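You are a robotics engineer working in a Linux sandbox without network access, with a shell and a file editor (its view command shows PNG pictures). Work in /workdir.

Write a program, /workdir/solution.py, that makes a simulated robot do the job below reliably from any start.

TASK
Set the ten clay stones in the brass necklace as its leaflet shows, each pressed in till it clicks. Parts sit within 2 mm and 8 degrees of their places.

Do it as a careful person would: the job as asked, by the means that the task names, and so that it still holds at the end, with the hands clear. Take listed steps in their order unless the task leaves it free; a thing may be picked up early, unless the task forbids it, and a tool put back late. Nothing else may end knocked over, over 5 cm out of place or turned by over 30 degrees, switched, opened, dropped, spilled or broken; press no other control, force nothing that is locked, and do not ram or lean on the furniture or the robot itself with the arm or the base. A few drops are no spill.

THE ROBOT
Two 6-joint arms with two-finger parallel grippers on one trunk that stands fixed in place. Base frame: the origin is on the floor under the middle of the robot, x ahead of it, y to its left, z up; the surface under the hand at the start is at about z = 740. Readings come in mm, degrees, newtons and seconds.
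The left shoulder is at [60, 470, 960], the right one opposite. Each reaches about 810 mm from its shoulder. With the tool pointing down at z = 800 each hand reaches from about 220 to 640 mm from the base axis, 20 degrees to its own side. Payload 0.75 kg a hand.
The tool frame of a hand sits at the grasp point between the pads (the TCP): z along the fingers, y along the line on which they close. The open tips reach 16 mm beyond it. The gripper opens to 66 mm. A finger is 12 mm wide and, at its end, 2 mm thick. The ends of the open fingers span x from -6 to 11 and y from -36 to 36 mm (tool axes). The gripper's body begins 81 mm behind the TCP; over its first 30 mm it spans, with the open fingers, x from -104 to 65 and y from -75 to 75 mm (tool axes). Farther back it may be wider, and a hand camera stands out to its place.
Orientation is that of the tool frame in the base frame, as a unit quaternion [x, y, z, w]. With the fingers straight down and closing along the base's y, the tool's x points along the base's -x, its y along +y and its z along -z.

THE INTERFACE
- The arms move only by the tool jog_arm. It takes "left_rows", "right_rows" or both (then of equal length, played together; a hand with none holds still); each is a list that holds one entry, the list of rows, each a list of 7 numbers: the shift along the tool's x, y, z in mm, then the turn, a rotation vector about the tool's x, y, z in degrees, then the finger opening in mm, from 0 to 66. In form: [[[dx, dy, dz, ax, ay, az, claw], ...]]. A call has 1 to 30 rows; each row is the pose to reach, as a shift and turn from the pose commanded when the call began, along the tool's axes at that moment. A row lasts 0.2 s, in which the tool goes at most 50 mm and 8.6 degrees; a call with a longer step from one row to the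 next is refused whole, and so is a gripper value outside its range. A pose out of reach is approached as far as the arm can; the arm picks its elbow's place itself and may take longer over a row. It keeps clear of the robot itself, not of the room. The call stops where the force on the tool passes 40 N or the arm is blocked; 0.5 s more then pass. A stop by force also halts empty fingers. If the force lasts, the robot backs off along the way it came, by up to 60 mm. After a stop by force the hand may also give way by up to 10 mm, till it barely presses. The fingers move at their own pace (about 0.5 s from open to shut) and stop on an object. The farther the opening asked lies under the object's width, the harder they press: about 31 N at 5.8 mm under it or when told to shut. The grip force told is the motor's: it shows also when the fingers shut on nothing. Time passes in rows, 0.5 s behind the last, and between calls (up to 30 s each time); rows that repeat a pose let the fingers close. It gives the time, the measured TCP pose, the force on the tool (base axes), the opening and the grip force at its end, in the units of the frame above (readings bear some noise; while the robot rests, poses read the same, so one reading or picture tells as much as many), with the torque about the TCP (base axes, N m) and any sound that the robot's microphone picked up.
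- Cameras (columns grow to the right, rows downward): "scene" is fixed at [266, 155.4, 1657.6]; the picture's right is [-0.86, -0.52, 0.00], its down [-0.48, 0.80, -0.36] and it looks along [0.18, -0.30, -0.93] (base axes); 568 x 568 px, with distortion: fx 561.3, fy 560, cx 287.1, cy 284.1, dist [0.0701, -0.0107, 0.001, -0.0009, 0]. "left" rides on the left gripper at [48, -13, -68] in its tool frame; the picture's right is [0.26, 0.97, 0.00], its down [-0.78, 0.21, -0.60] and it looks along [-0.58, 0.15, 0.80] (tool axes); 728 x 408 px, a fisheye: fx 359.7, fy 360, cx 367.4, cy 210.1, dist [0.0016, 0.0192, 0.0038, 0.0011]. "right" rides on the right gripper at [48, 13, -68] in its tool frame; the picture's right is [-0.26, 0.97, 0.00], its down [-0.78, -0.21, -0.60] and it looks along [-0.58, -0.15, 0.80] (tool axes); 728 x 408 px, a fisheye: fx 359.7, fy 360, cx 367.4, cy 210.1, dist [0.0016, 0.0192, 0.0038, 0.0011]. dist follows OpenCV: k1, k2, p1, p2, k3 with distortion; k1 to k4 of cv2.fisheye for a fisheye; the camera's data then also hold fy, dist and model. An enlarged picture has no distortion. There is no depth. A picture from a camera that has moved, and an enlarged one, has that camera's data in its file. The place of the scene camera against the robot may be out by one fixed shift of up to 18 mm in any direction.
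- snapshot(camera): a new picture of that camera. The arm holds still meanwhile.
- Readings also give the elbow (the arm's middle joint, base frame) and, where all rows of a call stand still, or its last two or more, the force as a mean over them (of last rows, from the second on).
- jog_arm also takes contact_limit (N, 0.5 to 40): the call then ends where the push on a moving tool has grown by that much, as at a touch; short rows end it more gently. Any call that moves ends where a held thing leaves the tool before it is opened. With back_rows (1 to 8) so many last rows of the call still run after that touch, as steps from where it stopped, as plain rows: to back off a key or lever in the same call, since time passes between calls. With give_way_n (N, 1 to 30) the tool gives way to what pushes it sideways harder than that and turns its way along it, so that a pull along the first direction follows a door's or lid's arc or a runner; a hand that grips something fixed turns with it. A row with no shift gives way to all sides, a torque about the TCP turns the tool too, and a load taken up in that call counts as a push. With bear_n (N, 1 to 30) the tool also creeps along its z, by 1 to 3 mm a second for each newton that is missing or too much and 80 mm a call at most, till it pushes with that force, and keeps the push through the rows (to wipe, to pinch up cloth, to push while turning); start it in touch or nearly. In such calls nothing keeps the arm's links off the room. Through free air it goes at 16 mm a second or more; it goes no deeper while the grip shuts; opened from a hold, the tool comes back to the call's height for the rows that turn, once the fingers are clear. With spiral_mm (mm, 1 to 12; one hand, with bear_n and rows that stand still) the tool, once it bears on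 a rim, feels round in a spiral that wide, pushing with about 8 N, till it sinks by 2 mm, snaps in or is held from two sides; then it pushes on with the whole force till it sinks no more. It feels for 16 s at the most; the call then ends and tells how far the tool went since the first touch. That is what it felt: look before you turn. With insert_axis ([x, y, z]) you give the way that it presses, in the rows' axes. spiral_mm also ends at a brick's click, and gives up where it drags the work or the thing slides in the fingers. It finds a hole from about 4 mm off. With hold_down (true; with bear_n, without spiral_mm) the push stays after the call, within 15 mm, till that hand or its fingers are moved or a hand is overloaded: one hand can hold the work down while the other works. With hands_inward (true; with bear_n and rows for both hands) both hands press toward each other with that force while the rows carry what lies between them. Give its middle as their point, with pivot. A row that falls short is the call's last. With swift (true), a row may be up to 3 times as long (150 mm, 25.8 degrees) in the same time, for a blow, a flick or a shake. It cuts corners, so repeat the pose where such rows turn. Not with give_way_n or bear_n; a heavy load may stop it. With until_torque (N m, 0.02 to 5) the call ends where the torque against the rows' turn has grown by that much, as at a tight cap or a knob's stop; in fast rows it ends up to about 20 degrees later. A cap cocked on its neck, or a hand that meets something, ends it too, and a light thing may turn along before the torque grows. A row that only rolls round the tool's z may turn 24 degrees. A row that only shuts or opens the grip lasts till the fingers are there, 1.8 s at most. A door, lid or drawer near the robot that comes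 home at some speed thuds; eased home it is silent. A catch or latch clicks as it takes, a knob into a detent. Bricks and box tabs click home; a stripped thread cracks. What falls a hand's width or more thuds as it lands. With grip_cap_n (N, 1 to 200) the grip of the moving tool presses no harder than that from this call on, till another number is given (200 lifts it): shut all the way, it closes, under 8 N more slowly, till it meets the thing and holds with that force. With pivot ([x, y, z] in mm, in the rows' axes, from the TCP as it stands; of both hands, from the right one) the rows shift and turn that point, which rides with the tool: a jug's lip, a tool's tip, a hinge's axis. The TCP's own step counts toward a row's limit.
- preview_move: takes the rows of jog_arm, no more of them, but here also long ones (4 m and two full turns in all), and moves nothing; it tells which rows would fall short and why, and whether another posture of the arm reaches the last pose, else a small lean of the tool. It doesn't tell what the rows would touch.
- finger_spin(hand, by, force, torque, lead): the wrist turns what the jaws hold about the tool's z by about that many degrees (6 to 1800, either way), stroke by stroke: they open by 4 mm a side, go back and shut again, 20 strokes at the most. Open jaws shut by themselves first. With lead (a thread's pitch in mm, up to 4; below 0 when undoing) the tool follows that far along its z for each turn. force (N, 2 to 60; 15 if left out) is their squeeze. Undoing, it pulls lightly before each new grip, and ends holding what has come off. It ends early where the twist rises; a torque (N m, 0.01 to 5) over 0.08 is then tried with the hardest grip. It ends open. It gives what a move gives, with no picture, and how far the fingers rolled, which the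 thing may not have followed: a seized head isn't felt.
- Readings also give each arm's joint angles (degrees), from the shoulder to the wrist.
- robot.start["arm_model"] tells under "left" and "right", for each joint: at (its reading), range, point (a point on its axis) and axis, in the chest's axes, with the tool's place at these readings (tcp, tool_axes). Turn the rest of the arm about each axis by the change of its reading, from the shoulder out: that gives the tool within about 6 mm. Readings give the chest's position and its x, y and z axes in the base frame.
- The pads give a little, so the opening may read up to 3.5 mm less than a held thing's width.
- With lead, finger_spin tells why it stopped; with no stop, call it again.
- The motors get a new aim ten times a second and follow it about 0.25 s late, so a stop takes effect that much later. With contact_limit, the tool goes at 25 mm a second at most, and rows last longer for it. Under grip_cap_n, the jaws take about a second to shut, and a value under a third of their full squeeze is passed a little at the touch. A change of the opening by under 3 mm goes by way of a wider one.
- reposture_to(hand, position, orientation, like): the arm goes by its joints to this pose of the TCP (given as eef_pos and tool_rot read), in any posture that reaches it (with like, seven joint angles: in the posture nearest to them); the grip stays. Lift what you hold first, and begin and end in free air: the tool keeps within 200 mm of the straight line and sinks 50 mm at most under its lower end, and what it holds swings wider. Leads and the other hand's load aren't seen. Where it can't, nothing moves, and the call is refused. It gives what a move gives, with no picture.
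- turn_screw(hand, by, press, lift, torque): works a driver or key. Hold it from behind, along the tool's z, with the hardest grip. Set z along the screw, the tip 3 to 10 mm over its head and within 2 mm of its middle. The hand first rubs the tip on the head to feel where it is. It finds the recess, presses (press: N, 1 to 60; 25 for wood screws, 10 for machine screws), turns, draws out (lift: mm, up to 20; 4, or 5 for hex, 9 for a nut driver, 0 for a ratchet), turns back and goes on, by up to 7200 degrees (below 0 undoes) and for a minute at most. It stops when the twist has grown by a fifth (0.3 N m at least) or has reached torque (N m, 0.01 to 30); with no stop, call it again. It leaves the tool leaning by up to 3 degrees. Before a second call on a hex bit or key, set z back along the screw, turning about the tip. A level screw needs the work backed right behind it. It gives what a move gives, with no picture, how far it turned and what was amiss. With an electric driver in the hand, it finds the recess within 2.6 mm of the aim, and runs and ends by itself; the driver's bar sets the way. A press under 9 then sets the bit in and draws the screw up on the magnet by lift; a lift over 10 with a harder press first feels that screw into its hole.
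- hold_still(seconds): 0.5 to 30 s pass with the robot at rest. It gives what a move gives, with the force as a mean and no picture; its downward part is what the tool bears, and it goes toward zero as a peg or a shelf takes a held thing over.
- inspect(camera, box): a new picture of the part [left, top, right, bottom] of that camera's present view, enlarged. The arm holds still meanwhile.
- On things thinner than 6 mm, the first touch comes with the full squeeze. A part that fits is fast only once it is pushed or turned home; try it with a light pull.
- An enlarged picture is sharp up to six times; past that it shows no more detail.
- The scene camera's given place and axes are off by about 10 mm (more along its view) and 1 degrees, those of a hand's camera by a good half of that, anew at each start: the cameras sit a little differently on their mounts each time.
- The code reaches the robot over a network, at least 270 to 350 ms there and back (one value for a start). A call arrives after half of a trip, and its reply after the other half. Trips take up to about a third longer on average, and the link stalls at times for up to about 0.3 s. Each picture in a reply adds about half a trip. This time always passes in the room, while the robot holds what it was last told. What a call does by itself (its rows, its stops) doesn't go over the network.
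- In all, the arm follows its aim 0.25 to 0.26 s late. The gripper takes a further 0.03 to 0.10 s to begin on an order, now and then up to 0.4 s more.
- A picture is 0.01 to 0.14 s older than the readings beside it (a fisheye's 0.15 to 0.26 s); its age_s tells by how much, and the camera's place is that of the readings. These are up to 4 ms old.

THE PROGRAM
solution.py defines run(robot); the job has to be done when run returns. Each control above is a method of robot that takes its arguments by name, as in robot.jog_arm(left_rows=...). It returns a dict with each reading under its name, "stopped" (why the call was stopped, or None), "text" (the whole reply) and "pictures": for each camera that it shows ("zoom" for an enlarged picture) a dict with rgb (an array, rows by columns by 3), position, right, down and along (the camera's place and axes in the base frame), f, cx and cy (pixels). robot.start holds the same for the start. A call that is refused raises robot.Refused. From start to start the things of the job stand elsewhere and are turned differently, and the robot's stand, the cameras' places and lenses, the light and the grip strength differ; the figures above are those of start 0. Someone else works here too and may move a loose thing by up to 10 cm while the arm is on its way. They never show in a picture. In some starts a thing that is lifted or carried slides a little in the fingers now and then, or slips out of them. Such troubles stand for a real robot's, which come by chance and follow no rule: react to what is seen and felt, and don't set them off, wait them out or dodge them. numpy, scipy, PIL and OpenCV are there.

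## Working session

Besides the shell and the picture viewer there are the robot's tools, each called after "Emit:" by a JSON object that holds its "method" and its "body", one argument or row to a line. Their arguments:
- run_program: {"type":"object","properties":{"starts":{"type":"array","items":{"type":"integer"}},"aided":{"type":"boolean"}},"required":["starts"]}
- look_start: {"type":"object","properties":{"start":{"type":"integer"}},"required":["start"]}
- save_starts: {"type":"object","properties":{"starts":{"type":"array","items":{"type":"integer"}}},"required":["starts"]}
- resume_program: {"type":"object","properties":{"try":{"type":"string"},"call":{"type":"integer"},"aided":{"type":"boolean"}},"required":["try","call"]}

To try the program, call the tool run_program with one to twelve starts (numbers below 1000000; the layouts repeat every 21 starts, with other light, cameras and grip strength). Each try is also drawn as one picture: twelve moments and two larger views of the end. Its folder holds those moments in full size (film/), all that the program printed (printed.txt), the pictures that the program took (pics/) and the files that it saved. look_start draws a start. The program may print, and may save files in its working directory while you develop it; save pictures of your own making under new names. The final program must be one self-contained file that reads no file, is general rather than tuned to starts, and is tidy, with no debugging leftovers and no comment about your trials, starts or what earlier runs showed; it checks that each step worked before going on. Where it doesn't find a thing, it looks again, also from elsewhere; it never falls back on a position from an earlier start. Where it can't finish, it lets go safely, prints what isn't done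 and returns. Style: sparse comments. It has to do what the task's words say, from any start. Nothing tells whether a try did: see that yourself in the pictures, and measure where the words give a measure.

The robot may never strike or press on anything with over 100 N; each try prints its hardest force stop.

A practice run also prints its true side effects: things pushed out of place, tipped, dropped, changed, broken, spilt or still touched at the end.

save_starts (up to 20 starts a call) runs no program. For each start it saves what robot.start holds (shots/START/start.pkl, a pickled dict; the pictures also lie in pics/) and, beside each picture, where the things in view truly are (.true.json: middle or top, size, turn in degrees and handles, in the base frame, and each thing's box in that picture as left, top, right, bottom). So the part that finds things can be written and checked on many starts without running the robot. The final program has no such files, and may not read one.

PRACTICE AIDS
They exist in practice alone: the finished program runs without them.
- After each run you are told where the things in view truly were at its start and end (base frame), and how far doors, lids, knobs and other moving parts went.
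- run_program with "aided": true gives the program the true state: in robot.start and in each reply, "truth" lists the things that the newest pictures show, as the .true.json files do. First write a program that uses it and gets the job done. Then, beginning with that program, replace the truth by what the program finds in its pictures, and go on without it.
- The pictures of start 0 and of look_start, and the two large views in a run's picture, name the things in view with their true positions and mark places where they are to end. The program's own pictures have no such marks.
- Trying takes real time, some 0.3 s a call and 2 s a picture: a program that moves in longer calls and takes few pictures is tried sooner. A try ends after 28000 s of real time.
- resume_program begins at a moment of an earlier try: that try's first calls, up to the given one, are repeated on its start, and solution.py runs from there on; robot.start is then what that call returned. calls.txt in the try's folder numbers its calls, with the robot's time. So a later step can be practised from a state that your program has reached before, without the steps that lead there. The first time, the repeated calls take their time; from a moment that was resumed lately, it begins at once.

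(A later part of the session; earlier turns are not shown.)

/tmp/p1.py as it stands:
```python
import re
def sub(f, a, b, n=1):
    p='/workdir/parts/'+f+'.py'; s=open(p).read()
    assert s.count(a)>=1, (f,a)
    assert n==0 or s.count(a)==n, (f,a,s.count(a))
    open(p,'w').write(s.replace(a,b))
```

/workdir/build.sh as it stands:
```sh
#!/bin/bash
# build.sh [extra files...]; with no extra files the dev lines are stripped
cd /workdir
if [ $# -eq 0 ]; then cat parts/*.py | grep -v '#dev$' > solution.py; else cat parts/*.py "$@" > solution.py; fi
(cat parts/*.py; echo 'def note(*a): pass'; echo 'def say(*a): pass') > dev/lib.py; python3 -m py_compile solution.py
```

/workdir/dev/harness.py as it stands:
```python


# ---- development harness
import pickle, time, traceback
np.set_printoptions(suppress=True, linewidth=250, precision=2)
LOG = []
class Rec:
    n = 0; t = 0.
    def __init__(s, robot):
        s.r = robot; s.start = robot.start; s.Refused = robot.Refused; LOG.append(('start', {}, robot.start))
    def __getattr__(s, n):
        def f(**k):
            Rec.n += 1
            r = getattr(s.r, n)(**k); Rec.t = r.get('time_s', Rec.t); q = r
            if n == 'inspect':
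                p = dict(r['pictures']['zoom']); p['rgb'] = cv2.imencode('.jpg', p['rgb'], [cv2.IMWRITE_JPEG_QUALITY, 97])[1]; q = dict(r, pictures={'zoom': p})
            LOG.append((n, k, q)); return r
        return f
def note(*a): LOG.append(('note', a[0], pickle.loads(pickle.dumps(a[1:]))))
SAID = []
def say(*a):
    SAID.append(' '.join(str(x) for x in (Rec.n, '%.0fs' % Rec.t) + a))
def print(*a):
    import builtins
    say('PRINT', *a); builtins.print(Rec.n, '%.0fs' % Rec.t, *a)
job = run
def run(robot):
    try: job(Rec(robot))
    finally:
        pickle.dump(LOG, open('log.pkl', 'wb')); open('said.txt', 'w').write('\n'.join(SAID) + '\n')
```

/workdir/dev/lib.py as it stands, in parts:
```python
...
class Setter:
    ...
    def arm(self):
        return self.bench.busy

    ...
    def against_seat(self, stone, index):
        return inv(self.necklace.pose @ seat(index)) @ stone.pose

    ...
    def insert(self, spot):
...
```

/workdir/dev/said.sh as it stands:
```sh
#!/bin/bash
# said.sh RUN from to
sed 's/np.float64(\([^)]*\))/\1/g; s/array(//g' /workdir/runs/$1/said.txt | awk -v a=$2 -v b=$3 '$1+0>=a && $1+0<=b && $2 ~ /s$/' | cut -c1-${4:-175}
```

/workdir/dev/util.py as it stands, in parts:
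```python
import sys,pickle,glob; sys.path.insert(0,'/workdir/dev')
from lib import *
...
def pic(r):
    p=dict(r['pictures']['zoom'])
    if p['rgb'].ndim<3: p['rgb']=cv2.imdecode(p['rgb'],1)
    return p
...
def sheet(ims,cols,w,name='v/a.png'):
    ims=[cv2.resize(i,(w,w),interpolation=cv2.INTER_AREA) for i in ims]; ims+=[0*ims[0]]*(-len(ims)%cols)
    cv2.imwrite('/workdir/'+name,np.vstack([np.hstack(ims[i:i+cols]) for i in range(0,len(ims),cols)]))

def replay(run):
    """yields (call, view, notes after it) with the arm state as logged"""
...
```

View /workdir/v/a.png

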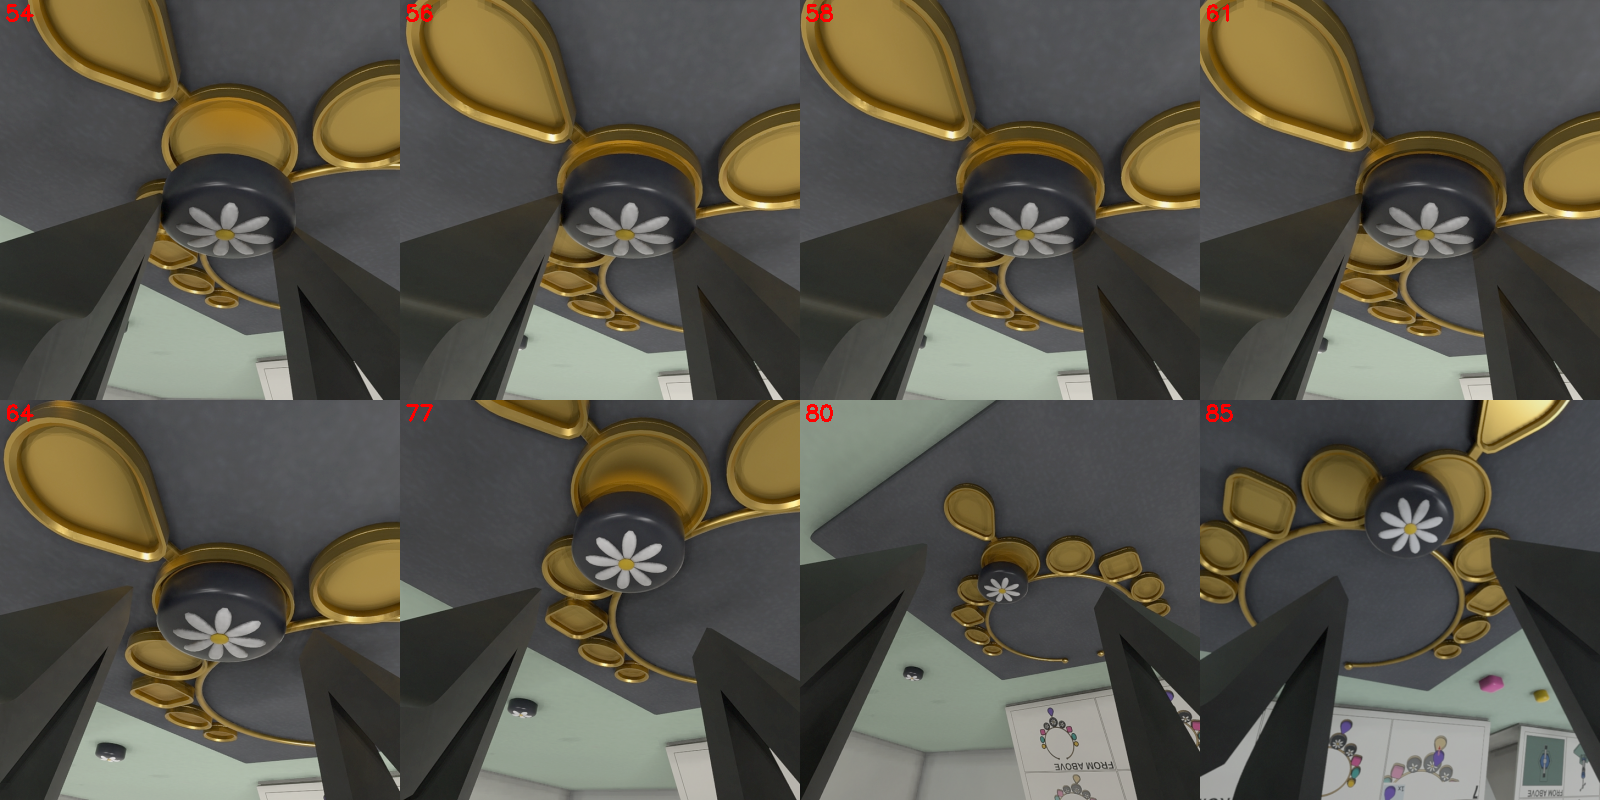

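```bash
cd /workdir; cat > /tmp/p_pop.py <<'E'
import sys; sys.path.insert(0,'/tmp')
from p1 import sub
sub('80_job', """            stone.jammed = firm and self.against_seat(stone, index)[2, 3] > (0.35 if stone.kind.petal_length else 1.4)
""", """            proud = self.against_seat(stone, index)[2, 3] > (0.35 if stone.kind.petal_length else 1.4)
            stone.jammed = firm and proud or bench.clicks[self.heard:].count('pop') > 1
""")
E
python3 /tmp/p_pop.py; ./build.sh dev/harness.py
```

```text
(no output)
```

Emit:
{"method": "run_program", "body": {
  "starts": [210,211,212,213,214,215,216,217,218,219,220,221]
}}

```text
start 210: the program ran to its end; ended at 483 s after 306 calls; force stops 0; side effects: none; picture: runs/036_start210/film.png
truly, at the start (base frame, mm): large daisy stone middle [587.0, -229.0, 745.0], turned 96.0 degrees; small daisy stone middle [587.0, 185.0, 745.0], turned -99.0 degrees; small daisy stone middle [424.0, -257.0, 745.0], turned -103.0 degrees; square pink stone middle [475.0, 174.0, 745.0], turned -114.0 degrees; square pink stone middle [454.0, 124.0, 745.0], turned -145.0 degrees; oval teal stone middle [564.0, 118.0, 745.0], turned -68.0 degrees; oval teal stone middle [626.0, -277.0, 745.0], turned 24.0 degrees; round yellow stone middle [647.0, 111.0, 745.0], turned 113.0 degrees; round yellow stone middle [382.0, -246.0, 745.0], turned -62.0 degrees; purple teardrop stone middle [525.0, -246.0, 745.0], turned -21.0 degrees; brass necklace middle [544.0, -40.0, 753.0], turned -90.0 degrees; setting pad middle [545.0, -40.0, 745.0], turned -90.0 degrees; brass piston middle [485.0, 305.0, 748.0], turned -90.0 degrees; die disc middle [575.0, 300.0, 757.0], turned -90.0 degrees; die rest middle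 [575.0, 300.0, 747.0], turned -90.0 degrees; extruder nozzle middle [515.0, 360.0, 749.0], turned -90.0 degrees
truly, at the end (base frame, mm): large daisy stone middle [500.0, -41.0, 757.0], turned 134.0 degrees; small daisy stone middle [514.0, -6.0, 757.0], turned -92.0 degrees; small daisy stone middle [512.0, -77.0, 757.0], turned 125.0 degrees; square pink stone middle [533.0, -103.0, 757.0], turned 178.0 degrees; square pink stone middle [537.0, 19.0, 757.0], turned -2.0 degrees; oval teal stone middle [566.0, 29.0, 757.0], turned -92.0 degrees; oval teal stone middle [562.0, -115.0, 757.0], turned 89.0 degrees; round yellow stone middle [593.0, 30.0, 757.0], turned 111.0 degrees; round yellow stone middle [589.0, -117.0, 757.0], turned 14.0 degrees; purple teardrop stone middle [460.0, -40.0, 757.0], turned -91.0 degrees; brass piston middle [485.0, 305.0, 748.0], turned -90.0 degrees; extruder nozzle middle [515.0, 360.0, 749.0], turned -90.0 degrees; extruder stand middle [575.0, 485.0, 765.0], turned -90.0 degrees; die disc middle [575.0, 300.0, 757.0], turned -90.0 degrees; die rest middle [575.0, 300.0, 747.0], turned -90.0 degrees; extruder barrel middle [645.0, 355.0, 783.0], turned -90.0 degrees
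32 67s Trying again: the large daisy stone is not where it was.
306 482s All ten stones are set.

start 211: the program ran to its end; ended at 445 s after 289 calls; force stops 0; side effects: none; picture: runs/036_start211/film.png
truly, at the start (base frame, mm): large daisy stone middle [362.0, -195.0, 745.0], turned 20.0 degrees; small daisy stone middle [535.0, 226.0, 745.0], turned -152.0 degrees; small daisy stone middle [309.0, -326.0, 745.0], turned 62.0 degrees; square pink stone middle [243.0, 15.0, 745.0], turned -124.0 degrees; square pink stone middle [308.0, -212.0, 745.0], turned -99.0 degrees; oval teal stone middle [498.0, 117.0, 745.0], turned -30.0 degrees; oval teal stone middle [512.0, -187.0, 745.0], turned 52.0 degrees; round yellow stone middle [385.0, 225.0, 745.0], turned -81.0 degrees; round yellow stone middle [484.0, -240.0, 745.0], turned -11.0 degrees; purple teardrop stone middle [321.0, -258.0, 745.0], turned -179.0 degrees; brass necklace middle [394.0, -40.0, 753.0], turned -90.0 degrees; setting pad middle [395.0, -40.0, 745.0], turned -90.0 degrees; brass piston middle [335.0, 305.0, 748.0], turned -90.0 degrees; die disc middle [425.0, 300.0, 757.0], turned -90.0 degrees; die rest middle [425.0, 300.0, 747.0], turned -90.0 degrees; necklace leaflet middle [702.0, -56.0, 873.0], turned -103.0 degrees
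truly, at the end (base frame, mm): large daisy stone middle [352.0, -38.0, 757.0], turned 46.0 degrees; small daisy stone middle [365.0, -2.0, 757.0], turned -90.0 degrees; small daisy stone middle [365.0, -74.0, 757.0], turned 127.0 degrees; square pink stone middle [386.0, 23.0, 757.0], turned -179.0 degrees; square pink stone middle [387.0, -99.0, 757.0], turned -90.0 degrees; oval teal stone middle [415.0, 34.0, 757.0], turned 91.0 degrees; oval teal stone middle [416.0, -110.0, 757.0], turned -90.0 degrees; round yellow stone middle [442.0, 35.0, 757.0], turned 163.0 degrees; round yellow stone middle [443.0, -111.0, 757.0], turned -37.0 degrees; purple teardrop stone middle [311.0, -38.0, 757.0], turned -90.0 degrees; extruder nozzle middle [365.0, 360.0, 749.0], turned -90.0 degrees; brass piston middle [335.0, 305.0, 748.0], turned -90.0 degrees; extruder stand middle [425.0, 485.0, 765.0], turned -90.0 degrees; die disc middle [425.0, 300.0, 757.0], turned -90.0 degrees; die rest middle [425.0, 300.0, 747.0], turned -90.0 degrees; extruder barrel middle [495.0, 355.0, 783.0], turned -90.0 degrees
289 445s All ten stones are set.

start 212: the program ran to its end; ended at 458 s after 274 calls; force stops 0; side effects: none; picture: runs/036_start212/film.png
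truly, at the start (base frame, mm): large daisy stone middle [292.0, -241.0, 745.0], turned 2.0 degrees; small daisy stone middle [547.0, 143.0, 745.0], turned -67.0 degrees; small daisy stone middle [287.0, 18.0, 745.0], turned 41.0 degrees; square pink stone middle [625.0, -73.0, 745.0], turned -65.0 degrees; square pink stone middle [468.0, -267.0, 745.0], turned -178.0 degrees; oval teal stone middle [281.0, -28.0, 745.0], turned 166.0 degrees; oval teal stone middle [613.0, -194.0, 745.0], turned -43.0 degrees; round yellow stone middle [500.0, 235.0, 745.0], turned -138.0 degrees; round yellow stone middle [388.0, -264.0, 745.0], turned -32.0 degrees; purple teardrop stone middle [427.0, 212.0, 745.0], turned -3.0 degrees; brass necklace middle [444.0, -40.0, 753.0], turned -90.0 degrees; setting pad middle [445.0, -40.0, 745.0], turned -90.0 degrees; brass piston middle [385.0, 305.0, 748.0], turned -90.0 degrees; die disc middle [475.0, 300.0, 757.0], turned -90.0 degrees; die rest middle [475.0, 300.0, 747.0], turned -90.0 degrees; necklace leaflet middle [757.0, 17.0, 873.0], turned -89.0 degrees
truly, at the end (base frame, mm): large daisy stone middle [400.0, -40.0, 757.0], turned 46.0 degrees; small daisy stone middle [413.0, -4.0, 757.0], turned -89.0 degrees; small daisy stone middle [414.0, -76.0, 757.0], turned 55.0 degrees; square pink stone middle [434.0, 21.0, 757.0], turned -89.0 degrees; square pink stone middle [436.0, -101.0, 757.0], turned -89.0 degrees; oval teal stone middle [463.0, 33.0, 757.0], turned -87.0 degrees; oval teal stone middle [465.0, -111.0, 757.0], turned -89.0 degrees; round yellow stone middle [490.0, 34.0, 757.0], turned 161.0 degrees; round yellow stone middle [492.0, -112.0, 757.0], turned -65.0 degrees; purple teardrop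 stone middle [359.0, -41.0, 757.0], turned -89.0 degrees; extruder nozzle middle [415.0, 360.0, 749.0], turned -90.0 degrees; brass piston middle [385.0, 305.0, 748.0], turned -90.0 degrees; extruder stand middle [475.0, 485.0, 765.0], turned -90.0 degrees; die disc middle [475.0, 300.0, 757.0], turned -90.0 degrees; die rest middle [475.0, 300.0, 747.0], turned -90.0 degrees; extruder barrel middle [545.0, 355.0, 783.0], turned -90.0 degrees
274 458s All ten stones are set.

start 213: the program ran to its end; ended at 488 s after 311 calls; force stops 0; side effects: none; picture: runs/036_start213/film.png
truly, at the start (base frame, mm): large daisy stone middle [221.0, 3.0, 745.0], turned -37.0 degrees; small daisy stone middle [391.0, 126.0, 745.0], turned -84.0 degrees; small daisy stone middle [312.0, -230.0, 745.0], turned -42.0 degrees; square pink stone middle [351.0, 253.0, 745.0], turned 128.0 degrees; square pink stone middle [407.0, -343.0, 745.0], turned -101.0 degrees; oval teal stone middle [516.0, 163.0, 745.0], turned 122.0 degrees; oval teal stone middle [491.0, -225.0, 745.0], turned -21.0 degrees; round yellow stone middle [438.0, 156.0, 745.0], turned 23.0 degrees; round yellow stone middle [260.0, -284.0, 745.0], turned -5.0 degrees; purple teardrop stone middle [304.0, 222.0, 745.0], turned 154.0 degrees; brass necklace middle [394.0, -40.0, 753.0], turned -90.0 degrees; setting pad middle [395.0, -40.0, 745.0], turned -90.0 degrees; brass piston middle [335.0, 305.0, 748.0], turned -90.0 degrees; necklace leaflet middle [671.0, 7.0, 873.0], turned -83.0 degrees; die disc middle [425.0, 300.0, 757.0], turned -90.0 degrees; die rest middle [425.0, 300.0, 747.0], turned -90.0 degrees
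truly, at the end (base frame, mm): large daisy stone middle [351.0, -39.0, 757.0], turned -135.0 degrees; small daisy stone middle [365.0, -4.0, 757.0], turned -91.0 degrees; small daisy stone middle [364.0, -75.0, 757.0], turned -18.0 degrees; square pink stone middle [386.0, 21.0, 757.0], turned -180.0 degrees; square pink stone middle [385.0, -101.0, 757.0], turned -1.0 degrees; oval teal stone middle [416.0, 32.0, 757.0], turned -90.0 degrees; oval teal stone middle [414.0, -112.0, 757.0], turned -89.0 degrees; round yellow stone middle [443.0, 33.0, 757.0], turned 43.0 degrees; round yellow stone middle [441.0, -113.0, 757.0], turned -24.0 degrees; purple teardrop stone middle [310.0, -39.0, 757.0], turned -93.0 degrees; extruder nozzle middle [365.0, 360.0, 749.0], turned -90.0 degrees; brass piston middle [335.0, 305.0, 748.0], turned -90.0 degrees; extruder stand middle [425.0, 485.0, 765.0], turned -90.0 degrees; die disc middle [425.0, 300.0, 757.0], turned -90.0 degrees; die rest middle [425.0, 300.0, 747.0], turned -90.0 degrees; extruder barrel middle [495.0, 355.0, 783.0], turned -90.0 degrees
311 488s All ten stones are set.

start 214: the program ran to its end; ended at 470 s after 285 calls; force stops 0; side effects: none; picture: runs/036_start214/film.png
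truly, at the start (base frame, mm): large daisy stone middle [483.0, -299.0, 745.0], turned -4.0 degrees; small daisy stone middle [536.0, 183.0, 745.0], turned 90.0 degrees; small daisy stone middle [457.0, -213.0, 745.0], turned -56.0 degrees; square pink stone middle [377.0, 122.0, 745.0], turned 161.0 degrees; square pink stone middle [373.0, -249.0, 745.0], turned 128.0 degrees; oval teal stone middle [428.0, 123.0, 745.0], turned 104.0 degrees; oval teal stone middle [341.0, -194.0, 745.0], turned 179.0 degrees; round yellow stone middle [488.0, 227.0, 745.0], turned -136.0 degrees; round yellow stone middle [535.0, -202.0, 745.0], turned -65.0 degrees; purple teardrop stone middle [614.0, 170.0, 745.0], turned -54.0 degrees; brass necklace middle [494.0, -40.0, 753.0], turned -90.0 degrees; setting pad middle [495.0, -40.0, 745.0], turned -90.0 degrees; brass piston middle [435.0, 305.0, 748.0], turned -90.0 degrees
truly, at the end (base frame, mm): large daisy stone middle [448.0, -40.0, 757.0], turned 2.0 degrees; small daisy stone middle [460.0, -4.0, 757.0], turned 56.0 degrees; small daisy stone middle [462.0, -75.0, 757.0], turned -16.0 degrees; square pink stone middle [481.0, 22.0, 757.0], turned -86.0 degrees; square pink stone middle [485.0, -100.0, 757.0], turned 91.0 degrees; oval teal stone middle [510.0, 34.0, 757.0], turned -89.0 degrees; oval teal stone middle [514.0, -110.0, 757.0], turned -89.0 degrees; round yellow stone middle [537.0, 36.0, 757.0], turned 163.0 degrees; round yellow stone middle [541.0, -111.0, 757.0], turned -113.0 degrees; purple teardrop stone middle [408.0, -41.0, 757.0], turned -87.0 degrees; extruder nozzle middle [465.0, 360.0, 749.0], turned -90.0 degrees; brass piston middle [435.0, 305.0, 748.0], turned -90.0 degrees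; extruder stand middle [525.0, 485.0, 765.0], turned -90.0 degrees; die disc middle [525.0, 300.0, 757.0], turned -90.0 degrees; die rest middle [525.0, 300.0, 747.0], turned -90.0 degrees; extruder barrel middle [595.0, 355.0, 783.0], turned -90.0 degrees
232 383s Trying again: the yellow round stone is not where it was.
285 469s All ten stones are set.

start 215: the program ran to its end; ended at 430 s after 298 calls; force stops 0; side effects: none; picture: runs/036_start215/film.png
truly, at the start (base frame, mm): large daisy stone middle [350.0, -357.0, 745.0], turned 95.0 degrees; small daisy stone middle [352.0, 66.0, 745.0], turned -18.0 degrees; small daisy stone middle [279.0, -255.0, 745.0], turned -62.0 degrees; square pink stone middle [455.0, 76.0, 745.0], turned -86.0 degrees; square pink stone middle [477.0, -279.0, 745.0], turned 159.0 degrees; oval teal stone middle [279.0, 73.0, 745.0], turned 155.0 degrees; oval teal stone middle [233.0, -38.0, 745.0], turned 24.0 degrees; round yellow stone middle [436.0, -258.0, 745.0], turned -74.0 degrees; round yellow stone middle [268.0, -326.0, 745.0], turned 172.0 degrees; purple teardrop stone middle [405.0, 88.0, 745.0], turned 173.0 degrees; brass necklace middle [394.0, -90.0, 753.0], turned -90.0 degrees; setting pad middle [395.0, -90.0, 745.0], turned -90.0 degrees; brass piston middle [335.0, 255.0, 748.0], turned -90.0 degrees; die disc middle [425.0, 250.0, 757.0], turned -90.0 degrees; die rest middle [425.0, 250.0, 747.0], turned -90.0 degrees; extruder nozzle middle [365.0, 310.0, 749.0], turned -90.0 degrees
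truly, at the end (base frame, mm): large daisy stone middle [350.0, -89.0, 757.0], turned 137.0 degrees; small daisy stone middle [363.0, -53.0, 757.0], turned -89.0 degrees; small daisy stone middle [364.0, -124.0, 757.0], turned -18.0 degrees; square pink stone middle [384.0, -27.0, 757.0], turned -89.0 degrees; square pink stone middle [386.0, -149.0, 757.0], turned -180.0 degrees; oval teal stone middle [413.0, -16.0, 757.0], turned 91.0 degrees; oval teal stone middle [415.0, -160.0, 757.0], turned 92.0 degrees; round yellow stone middle [442.0, -161.0, 757.0], turned -73.0 degrees; round yellow stone middle [440.0, -15.0, 757.0], turned -44.0 degrees; purple teardrop stone middle [310.0, -89.0, 757.0], turned -88.0 degrees; extruder stand middle [425.0, 435.0, 765.0], turned -90.0 degrees; extruder nozzle middle [365.0, 310.0, 749.0], turned -90.0 degrees; brass piston middle [335.0, 255.0, 748.0], turned -90.0 degrees; extruder barrel middle [495.0, 305.0, 783.0], turned -90.0 degrees; die disc middle [425.0, 250.0, 757.0], turned -90.0 degrees; die rest middle [425.0, 250.0, 747.0], turned -90.0 degrees
298 430s All ten stones are set.

start 216: the program ran to its end; ended at 498 s after 328 calls; force stops 0; side effects: none; picture: runs/036_start216/film.png
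truly, at the start (base frame, mm): large daisy stone middle [490.0, -251.0, 745.0], turned 61.0 degrees; small daisy stone middle [368.0, 152.0, 745.0], turned 51.0 degrees; small daisy stone middle [390.0, -295.0, 745.0], turned 171.0 degrees; square pink stone middle [428.0, 147.0, 745.0], turned 121.0 degrees; square pink stone middle [387.0, -222.0, 745.0], turned 105.0 degrees; oval teal stone middle [345.0, 102.0, 745.0], turned 104.0 degrees; oval teal stone middle [516.0, -193.0, 745.0], turned -83.0 degrees; round yellow stone middle [308.0, -184.0, 745.0], turned -33.0 degrees; round yellow stone middle [439.0, -253.0, 745.0], turned -51.0 degrees; purple teardrop stone middle [565.0, 218.0, 745.0], turned 11.0 degrees; brass necklace middle [444.0, -40.0, 753.0], turned -90.0 degrees; setting pad middle [445.0, -40.0, 745.0], turned -90.0 degrees; necklace leaflet middle [715.0, -41.0, 873.0], turned -95.0 degrees; brass piston middle [385.0, 305.0, 748.0], turned -90.0 degrees; die disc middle [475.0, 300.0, 757.0], turned -90.0 degrees; die rest middle [475.0, 300.0, 747.0], turned -90.0 degrees
truly, at the end (base frame, mm): large daisy stone middle [401.0, -39.0, 757.0], turned 90.0 degrees; small daisy stone middle [414.0, -3.0, 757.0], turned 126.0 degrees; small daisy stone middle [414.0, -75.0, 757.0], turned -162.0 degrees; square pink stone middle [436.0, 22.0, 757.0], turned 90.0 degrees; square pink stone middle [435.0, -100.0, 757.0], turned 90.0 degrees; oval teal stone middle [465.0, 33.0, 757.0], turned 90.0 degrees; oval teal stone middle [464.0, -111.0, 757.0], turned -90.0 degrees; round yellow stone middle [492.0, 34.0, 757.0], turned 137.0 degrees; round yellow stone middle [491.0, -112.0, 757.0], turned -52.0 degrees; purple teardrop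 stone middle [360.0, -39.0, 757.0], turned -90.0 degrees; extruder nozzle middle [415.0, 360.0, 749.0], turned -90.0 degrees; brass piston middle [385.0, 305.0, 748.0], turned -90.0 degrees; extruder stand middle [475.0, 485.0, 765.0], turned -90.0 degrees; die disc middle [475.0, 300.0, 757.0], turned -90.0 degrees; die rest middle [475.0, 300.0, 747.0], turned -90.0 degrees; extruder barrel middle [545.0, 355.0, 783.0], turned -90.0 degrees
328 498s All ten stones are set.

start 217: the program ran to its end; ended at 640 s after 389 calls; force stops 0; side effects: none; picture: runs/036_start217/film.png
truly, at the start (base frame, mm): large daisy stone middle [369.0, -204.0, 745.0], turned 102.0 degrees; small daisy stone middle [379.0, 220.0, 745.0], turned 35.0 degrees; small daisy stone middle [398.0, -318.0, 745.0], turned -120.0 degrees; square pink stone middle [368.0, 131.0, 745.0], turned 60.0 degrees; square pink stone middle [447.0, 164.0, 745.0], turned 95.0 degrees; oval teal stone middle [459.0, 223.0, 745.0], turned -167.0 degrees; oval teal stone middle [510.0, 142.0, 745.0], turned -22.0 degrees; round yellow stone middle [654.0, -91.0, 745.0], turned -51.0 degrees; round yellow stone middle [345.0, -148.0, 745.0], turned 180.0 degrees; purple teardrop stone middle [615.0, 163.0, 745.0], turned 81.0 degrees; brass necklace middle [494.0, -40.0, 753.0], turned -90.0 degrees; setting pad middle [495.0, -40.0, 745.0], turned -90.0 degrees; brass piston middle [435.0, 305.0, 748.0], turned -90.0 degrees; die disc middle [525.0, 300.0, 757.0], turned -90.0 degrees; die rest middle [525.0, 300.0, 747.0], turned -90.0 degrees; extruder nozzle middle [465.0, 360.0, 749.0], turned -90.0 degrees
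truly, at the end (base frame, mm): large daisy stone middle [446.0, -40.0, 757.0], turned -179.0 degrees; small daisy stone middle [459.0, -4.0, 757.0], turned -161.0 degrees; small daisy stone middle [460.0, -75.0, 757.0], turned -159.0 degrees; square pink stone middle [481.0, -100.0, 757.0], turned 90.0 degrees; square pink stone middle [480.0, 22.0, 757.0], turned -179.0 degrees; oval teal stone middle [511.0, -111.0, 757.0], turned 89.0 degrees; oval teal stone middle [509.0, 33.0, 757.0], turned -93.0 degrees; round yellow stone middle [536.0, 35.0, 757.0], turned -47.0 degrees; round yellow stone middle [538.0, -112.0, 757.0], turned -126.0 degrees; purple teardrop stone middle [405.0, -40.0, 757.0], turned -89.0 degrees; extruder nozzle middle [465.0, 360.0, 749.0], turned -90.0 degrees; brass piston middle [435.0, 305.0, 748.0], turned -90.0 degrees; extruder stand middle [525.0, 485.0, 765.0], turned -90.0 degrees; die disc middle [525.0, 300.0, 757.0], turned -90.0 degrees; die rest middle [525.0, 300.0, 747.0], turned -90.0 degrees; extruder barrel middle [595.0, 355.0, 783.0], turned -90.0 degrees
97 162s Trying again: the small daisy stone lies askew on its setting.
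109 186s Trying again: the grip on the small daisy stone failed.
116 196s Trying again: the grip on the small daisy stone failed.
289 465s Trying again: the yellow round stone is not where it was.
389 640s All ten stones are set.

start 218: the program ran to its end; ended at 471 s after 289 calls; force stops 0; side effects: none; picture: runs/036_start218/film.png
truly, at the start (base frame, mm): large daisy stone middle [352.0, -229.0, 745.0], turned -42.0 degrees; small daisy stone middle [442.0, 133.0, 745.0], turned -22.0 degrees; small daisy stone middle [466.0, -222.0, 745.0], turned 99.0 degrees; square pink stone middle [243.0, -150.0, 745.0], turned -161.0 degrees; square pink stone middle [279.0, -200.0, 745.0], turned -112.0 degrees; oval teal stone middle [299.0, 139.0, 745.0], turned -78.0 degrees; oval teal stone middle [262.0, -312.0, 745.0], turned -75.0 degrees; round yellow stone middle [239.0, 44.0, 745.0], turned 116.0 degrees; round yellow stone middle [581.0, -240.0, 745.0], turned 104.0 degrees; purple teardrop stone middle [351.0, 124.0, 745.0], turned -82.0 degrees; brass necklace middle [394.0, -40.0, 753.0], turned -90.0 degrees; setting pad middle [395.0, -40.0, 745.0], turned -90.0 degrees; brass piston middle [335.0, 305.0, 748.0], turned -90.0 degrees; die disc middle [425.0, 300.0, 757.0], turned -90.0 degrees; necklace leaflet middle [693.0, 29.0, 873.0], turned -84.0 degrees; die rest middle [425.0, 300.0, 747.0], turned -90.0 degrees
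truly, at the end (base frame, mm): large daisy stone middle [350.0, -40.0, 757.0], turned -45.0 degrees; small daisy stone middle [363.0, -5.0, 757.0], turned -90.0 degrees; small daisy stone middle [363.0, -76.0, 757.0], turned 127.0 degrees; square pink stone middle [385.0, -101.0, 757.0], turned -90.0 degrees; square pink stone middle [384.0, 21.0, 757.0], turned 0.0 degrees; oval teal stone middle [413.0, 32.0, 757.0], turned -90.0 degrees; oval teal stone middle [414.0, -112.0, 757.0], turned -90.0 degrees; round yellow stone middle [440.0, 33.0, 757.0], turned -114.0 degrees; round yellow stone middle [441.0, -113.0, 757.0], turned -3.0 degrees; purple teardrop stone middle [309.0, -40.0, 757.0], turned -90.0 degrees; extruder nozzle middle [365.0, 360.0, 749.0], turned -90.0 degrees; brass piston middle [335.0, 305.0, 748.0], turned -90.0 degrees; extruder stand middle [425.0, 485.0, 765.0], turned -90.0 degrees; die disc middle [425.0, 300.0, 757.0], turned -90.0 degrees; die rest middle [425.0, 300.0, 747.0], turned -90.0 degrees; extruder barrel middle [495.0, 355.0, 783.0], turned -90.0 degrees
79 137s Trying again: the small daisy stone is not where it was.
289 471s All ten stones are set.

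start 219: the program ran to its end; ended at 446 s after 283 calls; force stops 0; side effects: none; picture: runs/036_start219/film.png
truly, at the start (base frame, mm): large daisy stone middle [453.0, -193.0, 745.0], turned -169.0 degrees; small daisy stone middle [401.0, 194.0, 745.0], turned 42.0 degrees; small daisy stone middle [309.0, -255.0, 745.0], turned 50.0 degrees; square pink stone middle [317.0, 117.0, 745.0], turned 91.0 degrees; square pink stone middle [612.0, -282.0, 745.0], turned -176.0 degrees; oval teal stone middle [478.0, 225.0, 745.0], turned -63.0 degrees; oval teal stone middle [543.0, -188.0, 745.0], turned 12.0 degrees; round yellow stone middle [512.0, 182.0, 745.0], turned -15.0 degrees; round yellow stone middle [503.0, -253.0, 745.0], turned -165.0 degrees; purple teardrop stone middle [460.0, 154.0, 745.0], turned 65.0 degrees; brass necklace middle [444.0, -40.0, 753.0], turned -90.0 degrees; setting pad middle [445.0, -40.0, 745.0], turned -90.0 degrees; brass piston middle [385.0, 305.0, 748.0], turned -90.0 degrees; die disc middle [475.0, 300.0, 757.0], turned -90.0 degrees; die rest middle [475.0, 300.0, 747.0], turned -90.0 degrees; necklace leaflet middle [732.0, 0.0, 873.0], turned -85.0 degrees
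truly, at the end (base frame, mm): large daisy stone middle [398.0, -38.0, 757.0], turned -134.0 degrees; small daisy stone middle [411.0, -2.0, 757.0], turned 55.0 degrees; small daisy stone middle [411.0, -73.0, 757.0], turned 54.0 degrees; square pink stone middle [432.0, 24.0, 757.0], turned 1.0 degrees; square pink stone middle [433.0, -98.0, 757.0], turned 179.0 degrees; oval teal stone middle [461.0, 35.0, 757.0], turned -90.0 degrees; oval teal stone middle [462.0, -109.0, 757.0], turned -88.0 degrees; round yellow stone middle [488.0, 36.0, 757.0], turned 23.0 degrees; round yellow stone middle [489.0, -110.0, 757.0], turned -164.0 degrees; purple teardrop stone middle [357.0, -38.0, 757.0], turned -89.0 degrees; extruder nozzle middle [415.0, 360.0, 749.0], turned -90.0 degrees; brass piston middle [385.0, 305.0, 748.0], turned -90.0 degrees; extruder stand middle [475.0, 485.0, 765.0], turned -90.0 degrees; die disc middle [475.0, 300.0, 757.0], turned -90.0 degrees; die rest middle [475.0, 300.0, 747.0], turned -90.0 degrees; extruder barrel middle [545.0, 355.0, 783.0], turned -90.0 degrees
283 446s All ten stones are set.

start 220: the program ran to its end; ended at 500 s after 295 calls; force stops 0; side effects: none; picture: runs/036_start220/film.png
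truly, at the start (base frame, mm): large daisy stone middle [307.0, -249.0, 745.0], turned -66.0 degrees; small daisy stone middle [601.0, 136.0, 745.0], turned -129.0 degrees; small daisy stone middle [465.0, -249.0, 745.0], turned -43.0 degrees; square pink stone middle [288.0, -104.0, 745.0], turned -106.0 degrees; square pink stone middle [403.0, -263.0, 745.0], turned -87.0 degrees; oval teal stone middle [431.0, 64.0, 745.0], turned -90.0 degrees; oval teal stone middle [311.0, 61.0, 745.0], turned -59.0 degrees; round yellow stone middle [493.0, 134.0, 745.0], turned 15.0 degrees; round yellow stone middle [600.0, -155.0, 745.0], turned 112.0 degrees; purple teardrop stone middle [576.0, 69.0, 745.0], turned 177.0 degrees; brass necklace middle [444.0, -90.0, 753.0], turned -90.0 degrees; setting pad middle [445.0, -90.0, 745.0], turned -90.0 degrees; brass piston middle [385.0, 255.0, 748.0], turned -90.0 degrees; die disc middle [475.0, 250.0, 757.0], turned -90.0 degrees; die rest middle [475.0, 250.0, 747.0], turned -90.0 degrees; extruder nozzle middle [415.0, 310.0, 749.0], turned -90.0 degrees
truly, at the end (base frame, mm): large daisy stone middle [401.0, -91.0, 757.0], turned -48.0 degrees; small daisy stone middle [416.0, -56.0, 757.0], turned -164.0 degrees; small daisy stone middle [413.0, -127.0, 757.0], turned -20.0 degrees; square pink stone middle [438.0, -32.0, 757.0], turned -2.0 degrees; square pink stone middle [433.0, -153.0, 757.0], turned -94.0 degrees; oval teal stone middle [468.0, -22.0, 757.0], turned -97.0 degrees; oval teal stone middle [462.0, -166.0, 757.0], turned -92.0 degrees; round yellow stone middle [495.0, -22.0, 757.0], turned -30.0 degrees; round yellow stone middle [489.0, -168.0, 757.0], turned 85.0 degrees; purple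 teardrop stone middle [360.0, -89.0, 757.0], turned -93.0 degrees; extruder nozzle middle [415.0, 310.0, 749.0], turned -90.0 degrees; extruder stand middle [475.0, 435.0, 765.0], turned -90.0 degrees; brass piston middle [385.0, 255.0, 748.0], turned -90.0 degrees; die disc middle [475.0, 250.0, 757.0], turned -90.0 degrees; die rest middle [475.0, 250.0, 747.0], turned -90.0 degrees; extruder barrel middle [545.0, 305.0, 783.0], turned -90.0 degrees
295 500s All ten stones are set.

start 221: the program ran to its end; ended at 476 s after 299 calls; force stops 0; side effects: none; picture: runs/036_start221/film.png
truly, at the start (base frame, mm): large daisy stone middle [522.0, -243.0, 745.0], turned 162.0 degrees; small daisy stone middle [561.0, 75.0, 745.0], turned 88.0 degrees; small daisy stone middle [371.0, -303.0, 745.0], turned -72.0 degrees; square pink stone middle [406.0, 62.0, 745.0], turned 97.0 degrees; square pink stone middle [340.0, -259.0, 745.0], turned -178.0 degrees; oval teal stone middle [496.0, 148.0, 745.0], turned 155.0 degrees; oval teal stone middle [388.0, -253.0, 745.0], turned 153.0 degrees; round yellow stone middle [400.0, 217.0, 745.0], turned -158.0 degrees; round yellow stone middle [278.0, -60.0, 745.0], turned 107.0 degrees; purple teardrop stone middle [544.0, 126.0, 745.0], turned 179.0 degrees; brass necklace middle [444.0, -90.0, 753.0], turned -90.0 degrees; setting pad middle [445.0, -90.0, 745.0], turned -90.0 degrees; brass piston middle [385.0, 255.0, 748.0], turned -90.0 degrees; die disc middle [475.0, 250.0, 757.0], turned -90.0 degrees; die rest middle [475.0, 250.0, 747.0], turned -90.0 degrees; extruder nozzle middle [415.0, 310.0, 749.0], turned -90.0 degrees
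truly, at the end (base frame, mm): large daisy stone middle [400.0, -90.0, 757.0], turned -179.0 degrees; small daisy stone middle [412.0, -54.0, 757.0], turned 55.0 degrees; small daisy stone middle [414.0, -125.0, 757.0], turned -17.0 degrees; square pink stone middle [433.0, -28.0, 757.0], turned 2.0 degrees; square pink stone middle [436.0, -150.0, 757.0], turned -178.0 degrees; oval teal stone middle [462.0, -17.0, 757.0], turned 91.0 degrees; oval teal stone middle [466.0, -160.0, 757.0], turned 92.0 degrees; round yellow stone middle [489.0, -15.0, 757.0], turned 132.0 degrees; round yellow stone middle [493.0, -161.0, 757.0], turned 74.0 degrees; purple teardrop stone middle [359.0, -91.0, 757.0], turned -89.0 degrees; extruder nozzle middle [415.0, 310.0, 749.0], turned -90.0 degrees; extruder stand middle [475.0, 435.0, 765.0], turned -90.0 degrees; brass piston middle [385.0, 255.0, 748.0], turned -90.0 degrees; die disc middle [475.0, 250.0, 757.0], turned -90.0 degrees; die rest middle [475.0, 250.0, 747.0], turned -90.0 degrees; brass necklace middle [444.0, -89.0, 753.0], turned -88.0 degrees
299 476s All ten stones are set.
```

```bash
cd /workdir; dev/said.sh 036_start217 82 140 170; cat > /tmp/v217.py <<'E'
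import sys; sys.path.insert(0,'/workdir/dev')
from util import *
L,out=replay('036_start217')
ks=[k for k in out if 92<=k<=124]
print(ks)
ims=[]
for k in ks[:15]:
    p=pic(out[k]['pic']); im=np.ascontiguousarray(np.clip(255*(p['rgb'][...,::-1]/255)**.7,0,255).astype('u1'))
    im=cv2.resize(im,(320,320),interpolation=cv2.INTER_AREA); cv2.putText(im,str(k),(5,22),0,0.7,(0,0,255),2); ims.append(im)
sheet(ims,5,320)
E
python3 /tmp/v217.py
```

```text
82 140s pick 105 0.88 [ 0.27  0.27  0.08 -0.07 -0.01 -0.03] miss [-1.78 -0.95 -1.89 -0.14 -0.25  0.11] h 1.3
84 142s pick 106 0.88 [ 0.23 -0.05  0.02 -0.08 -0.02 -0.03] miss [ 0.67  0.2   0.77 -0.52  0.33  0.05] h -0.6
85 144s width 23.4 24.999048076604286
88 153s held (105, 0.89, [ 0.5 , -0.16,  0.62, -0.62, -0.2 , -0.2 ]))
88 153s rel [ 1.77 -0.11 20.98 -1.16 -0.4  -0.4 ] neck 257 0.84 [ 0.74 -1.88  1.27 -0.02  0.13 -0.14]
90 155s held (105, 0.89, [-0.04, -0.07,  0.11, -0.38, -0.04, -0.04]))
90 155s rel [ 1.78 -0.54  6.14 -1.02 -0.81  0.43] neck 221 0.87 [-0.15  0.32  0.57 -0.07 -0.18  0.07]
92 157s held (105, 0.89, [-0.04, -0.07,  0.1 , -0.36, -0.04, -0.03]))
92 157s rel [ 2.93  0.14  3.72 -0.91 -1.1   0.51] neck 218 0.88 [ 0.18 -0.04  0.4  -0.08 -0.01 -0.  ]
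94 159s held (105, 0.89, [-0.03, -0.06,  0.1 , -0.36, -0.06, -0.02]))
94 159s rel [ 0.12  0.28  3.15 -1.11 -0.48  0.06] neck 211 0.86 [-0.17  0.54  0.21 -0.03 -0.04  0.22]
97 162s seated (106, 0.88, [  0.16,   0.15,   0.46,  -1.07,  -0.53, -27.56])) neck 254 0.84 [ 0.29  0.09  0.43  0.01 -0.19  0.22]
97 162s PRINT Trying again: the small daisy stone lies askew on its setting.
98 164s hop small daisy 1 right cost 1.1 279 -16 144 1
102 179s stones [('small', 464.6, -7.0, 751.5, 116.6, 0.1)]
104 181s pick 107 0.89 [ 0.17 -0.27  0.61 -0.24  0.02  0.02] miss [-1.19  1.97 -3.01  0.04 -0.18  0.06] h 3.2
106 183s pick 107 0.89 [ 0.07  0.34  0.33 -0.24 -0.03  0.18] miss [ 1.35 -2.48  3.02  0.79  0.35  0.39] h -3.3
108 184s pick 103 0.86 [ 0.32 -0.14  0.73 -0.27  0.01  0.02] miss [ 2.04  0.61  1.41 -0.04  0.73 -0.31] h -1.9
109 186s width 28.4 24.999048076604282
109 186s PRINT Trying again: the grip on the small daisy stone failed.
111 189s hop small daisy 1 right cost 1.4 324 -16 72 1
113 193s stones [('small', 464.8, -4.7, 751.4, 115.9, 0.1)]
115 195s pick 95 0.79 [ 0.47 -0.24  0.33 -0.23 -0.07 -0.01] miss [ 1.33 -0.47  0.21 -0.17  0.09 -0.04] h -0.6
116 196s width 28.4 24.999048076604286
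116 196s PRINT Trying again: the grip on the small daisy stone failed.
118 199s hop small daisy 1 left cost 2.8 153 -24 144 1
122 211s stones [('small', 463.7, -5.5, 752.3, 115.9, 0.1)]
124 214s pick 103 0.86 [ 0.84 -0.07 -0.16  0.12  0.21 -0.05] miss [-3.55  3.18 -2.18 -0.51 -0.29  0.06] h 3.4
126 215s pick 101 0.84 [ 0.51 -0.32  0.54  0.16  0.28 -0.21] miss [ 1.14 -0.5  -0.4   0.19  0.87  0.08] h -0.1
127 217s width 23.6 24.999048076604282
129 220s held (97, 0.81, [-0.6 ,  0.17,  0.4 ,  0.15,  0.31,  0.05]))
129 220s rel [-0.84  1.   23.21  0.42  0.2  -0.67] neck 269 0.92 [-0.98  1.71 -0.12 -0.04 -0.07  0.61]
131 222s held (99, 0.82, [-0.18,  0.07, -0.07,  0.18,  0.24,  0.09]))
131 222s rel [-0.23  0.52  9.28  0.39 -0.07 -0.32] neck 199 0.88 [-0.22  0.5   0.16 -0.01 -0.07  0.27]
133 225s held (98, 0.82, [-0.19,  0.07, -0.07,  0.21,  0.23,  0.16]))
133 225s rel [ 0.14  0.18  2.8   0.16 -0.18  0.21] neck 181 0.87 [ 0.01  0.14  0.56 -0.04 -0.05  0.14]
136 228s seated (112, 0.93, [0.05, 0.2 , 1.1 , 0.25, 0.36, 0.12])) neck 282 0.9 [-0.23  0.66  0.4  -0.1  -0.01  0.28]
139 233s    !! snap None 
139 233s press 8 [-6.3, 6.3, 10.2] [ 1.52 -0.41  1.75]
140 234s SET 1 ['snap']
140 234s hop pink square 3 left cost 2.4 0 20 90 3
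[92, 94, 97, 102, 104, 106, 108, 113, 115, 122, 124]
```

View /workdir/v/a.png

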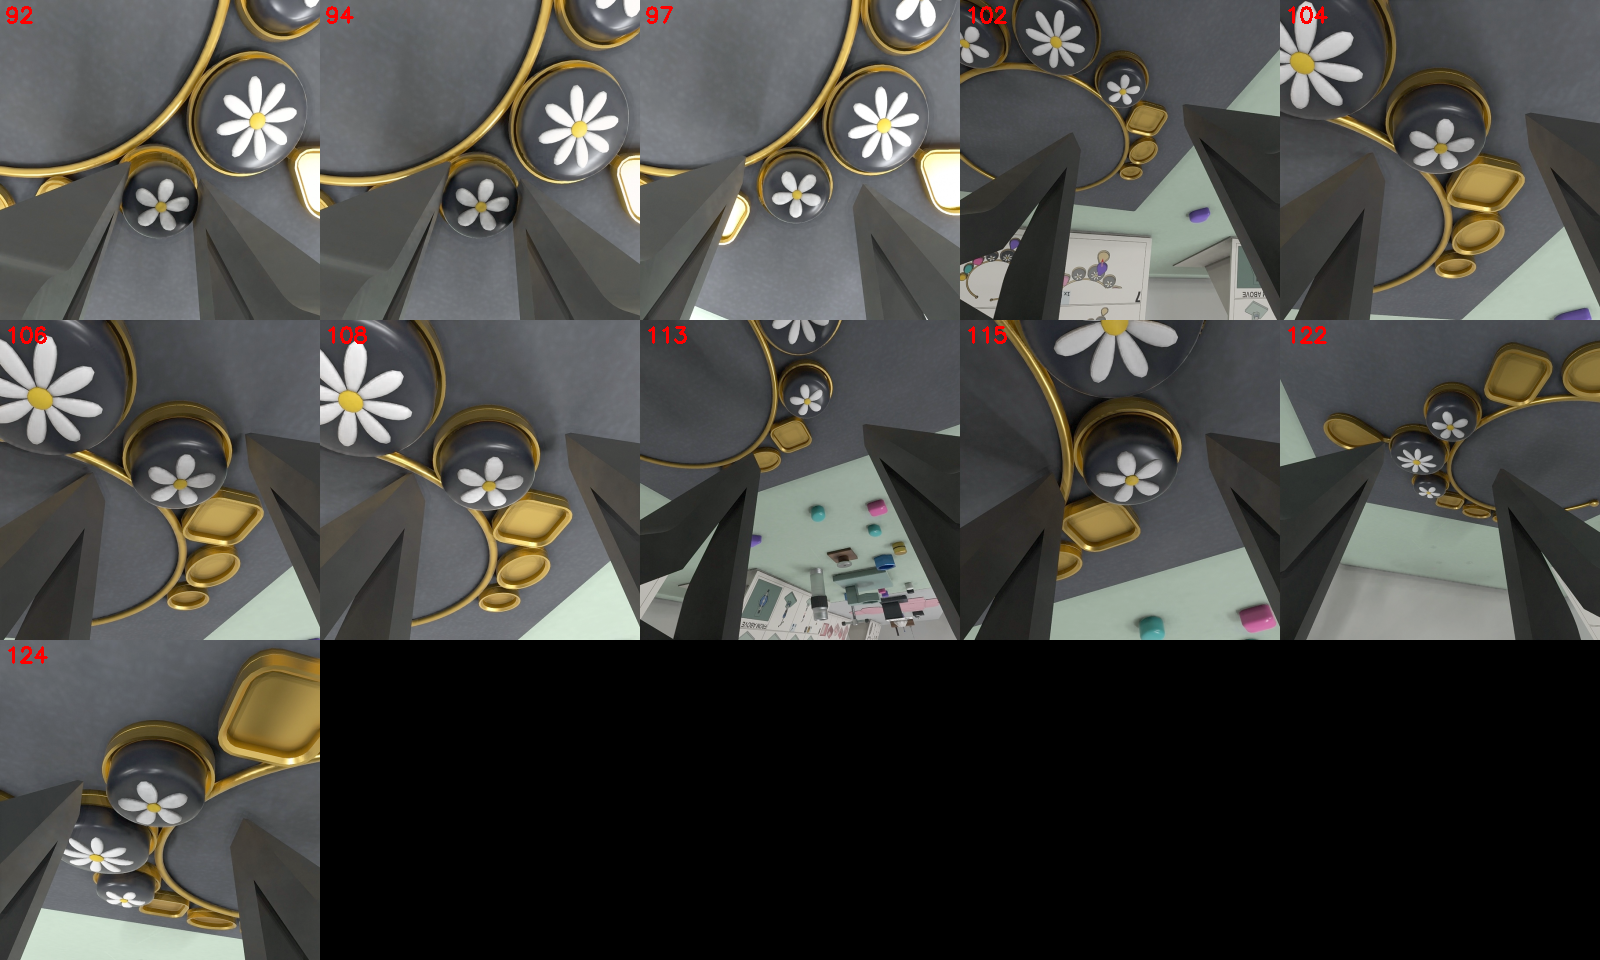

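```bash
cd /workdir; cat > /tmp/p_w.py <<'E'
import sys; sys.path.insert(0,'/tmp')
from p1 import sub
sub('80_job', """        if not width - 4.5 < arm.width < width + 2:
""", """        if not width - 4.5 < arm.width < width + 2:
            stone.grip_lift = HIGHER_GRIP * (arm.width > width)
""")
sub('80_job', "self.stone.grip_lift = 1.2 - self.stone.grip_lift", "self.stone.grip_lift = HIGHER_GRIP - self.stone.grip_lift")
sub('80_job', "FIRM_PUSH = 21.0\n", "FIRM_PUSH = 21.0\nHIGHER_GRIP = 1.2\n")
E
python3 /tmp/p_w.py; ./build.sh dev/harness.py
```

```text
(no output)
```

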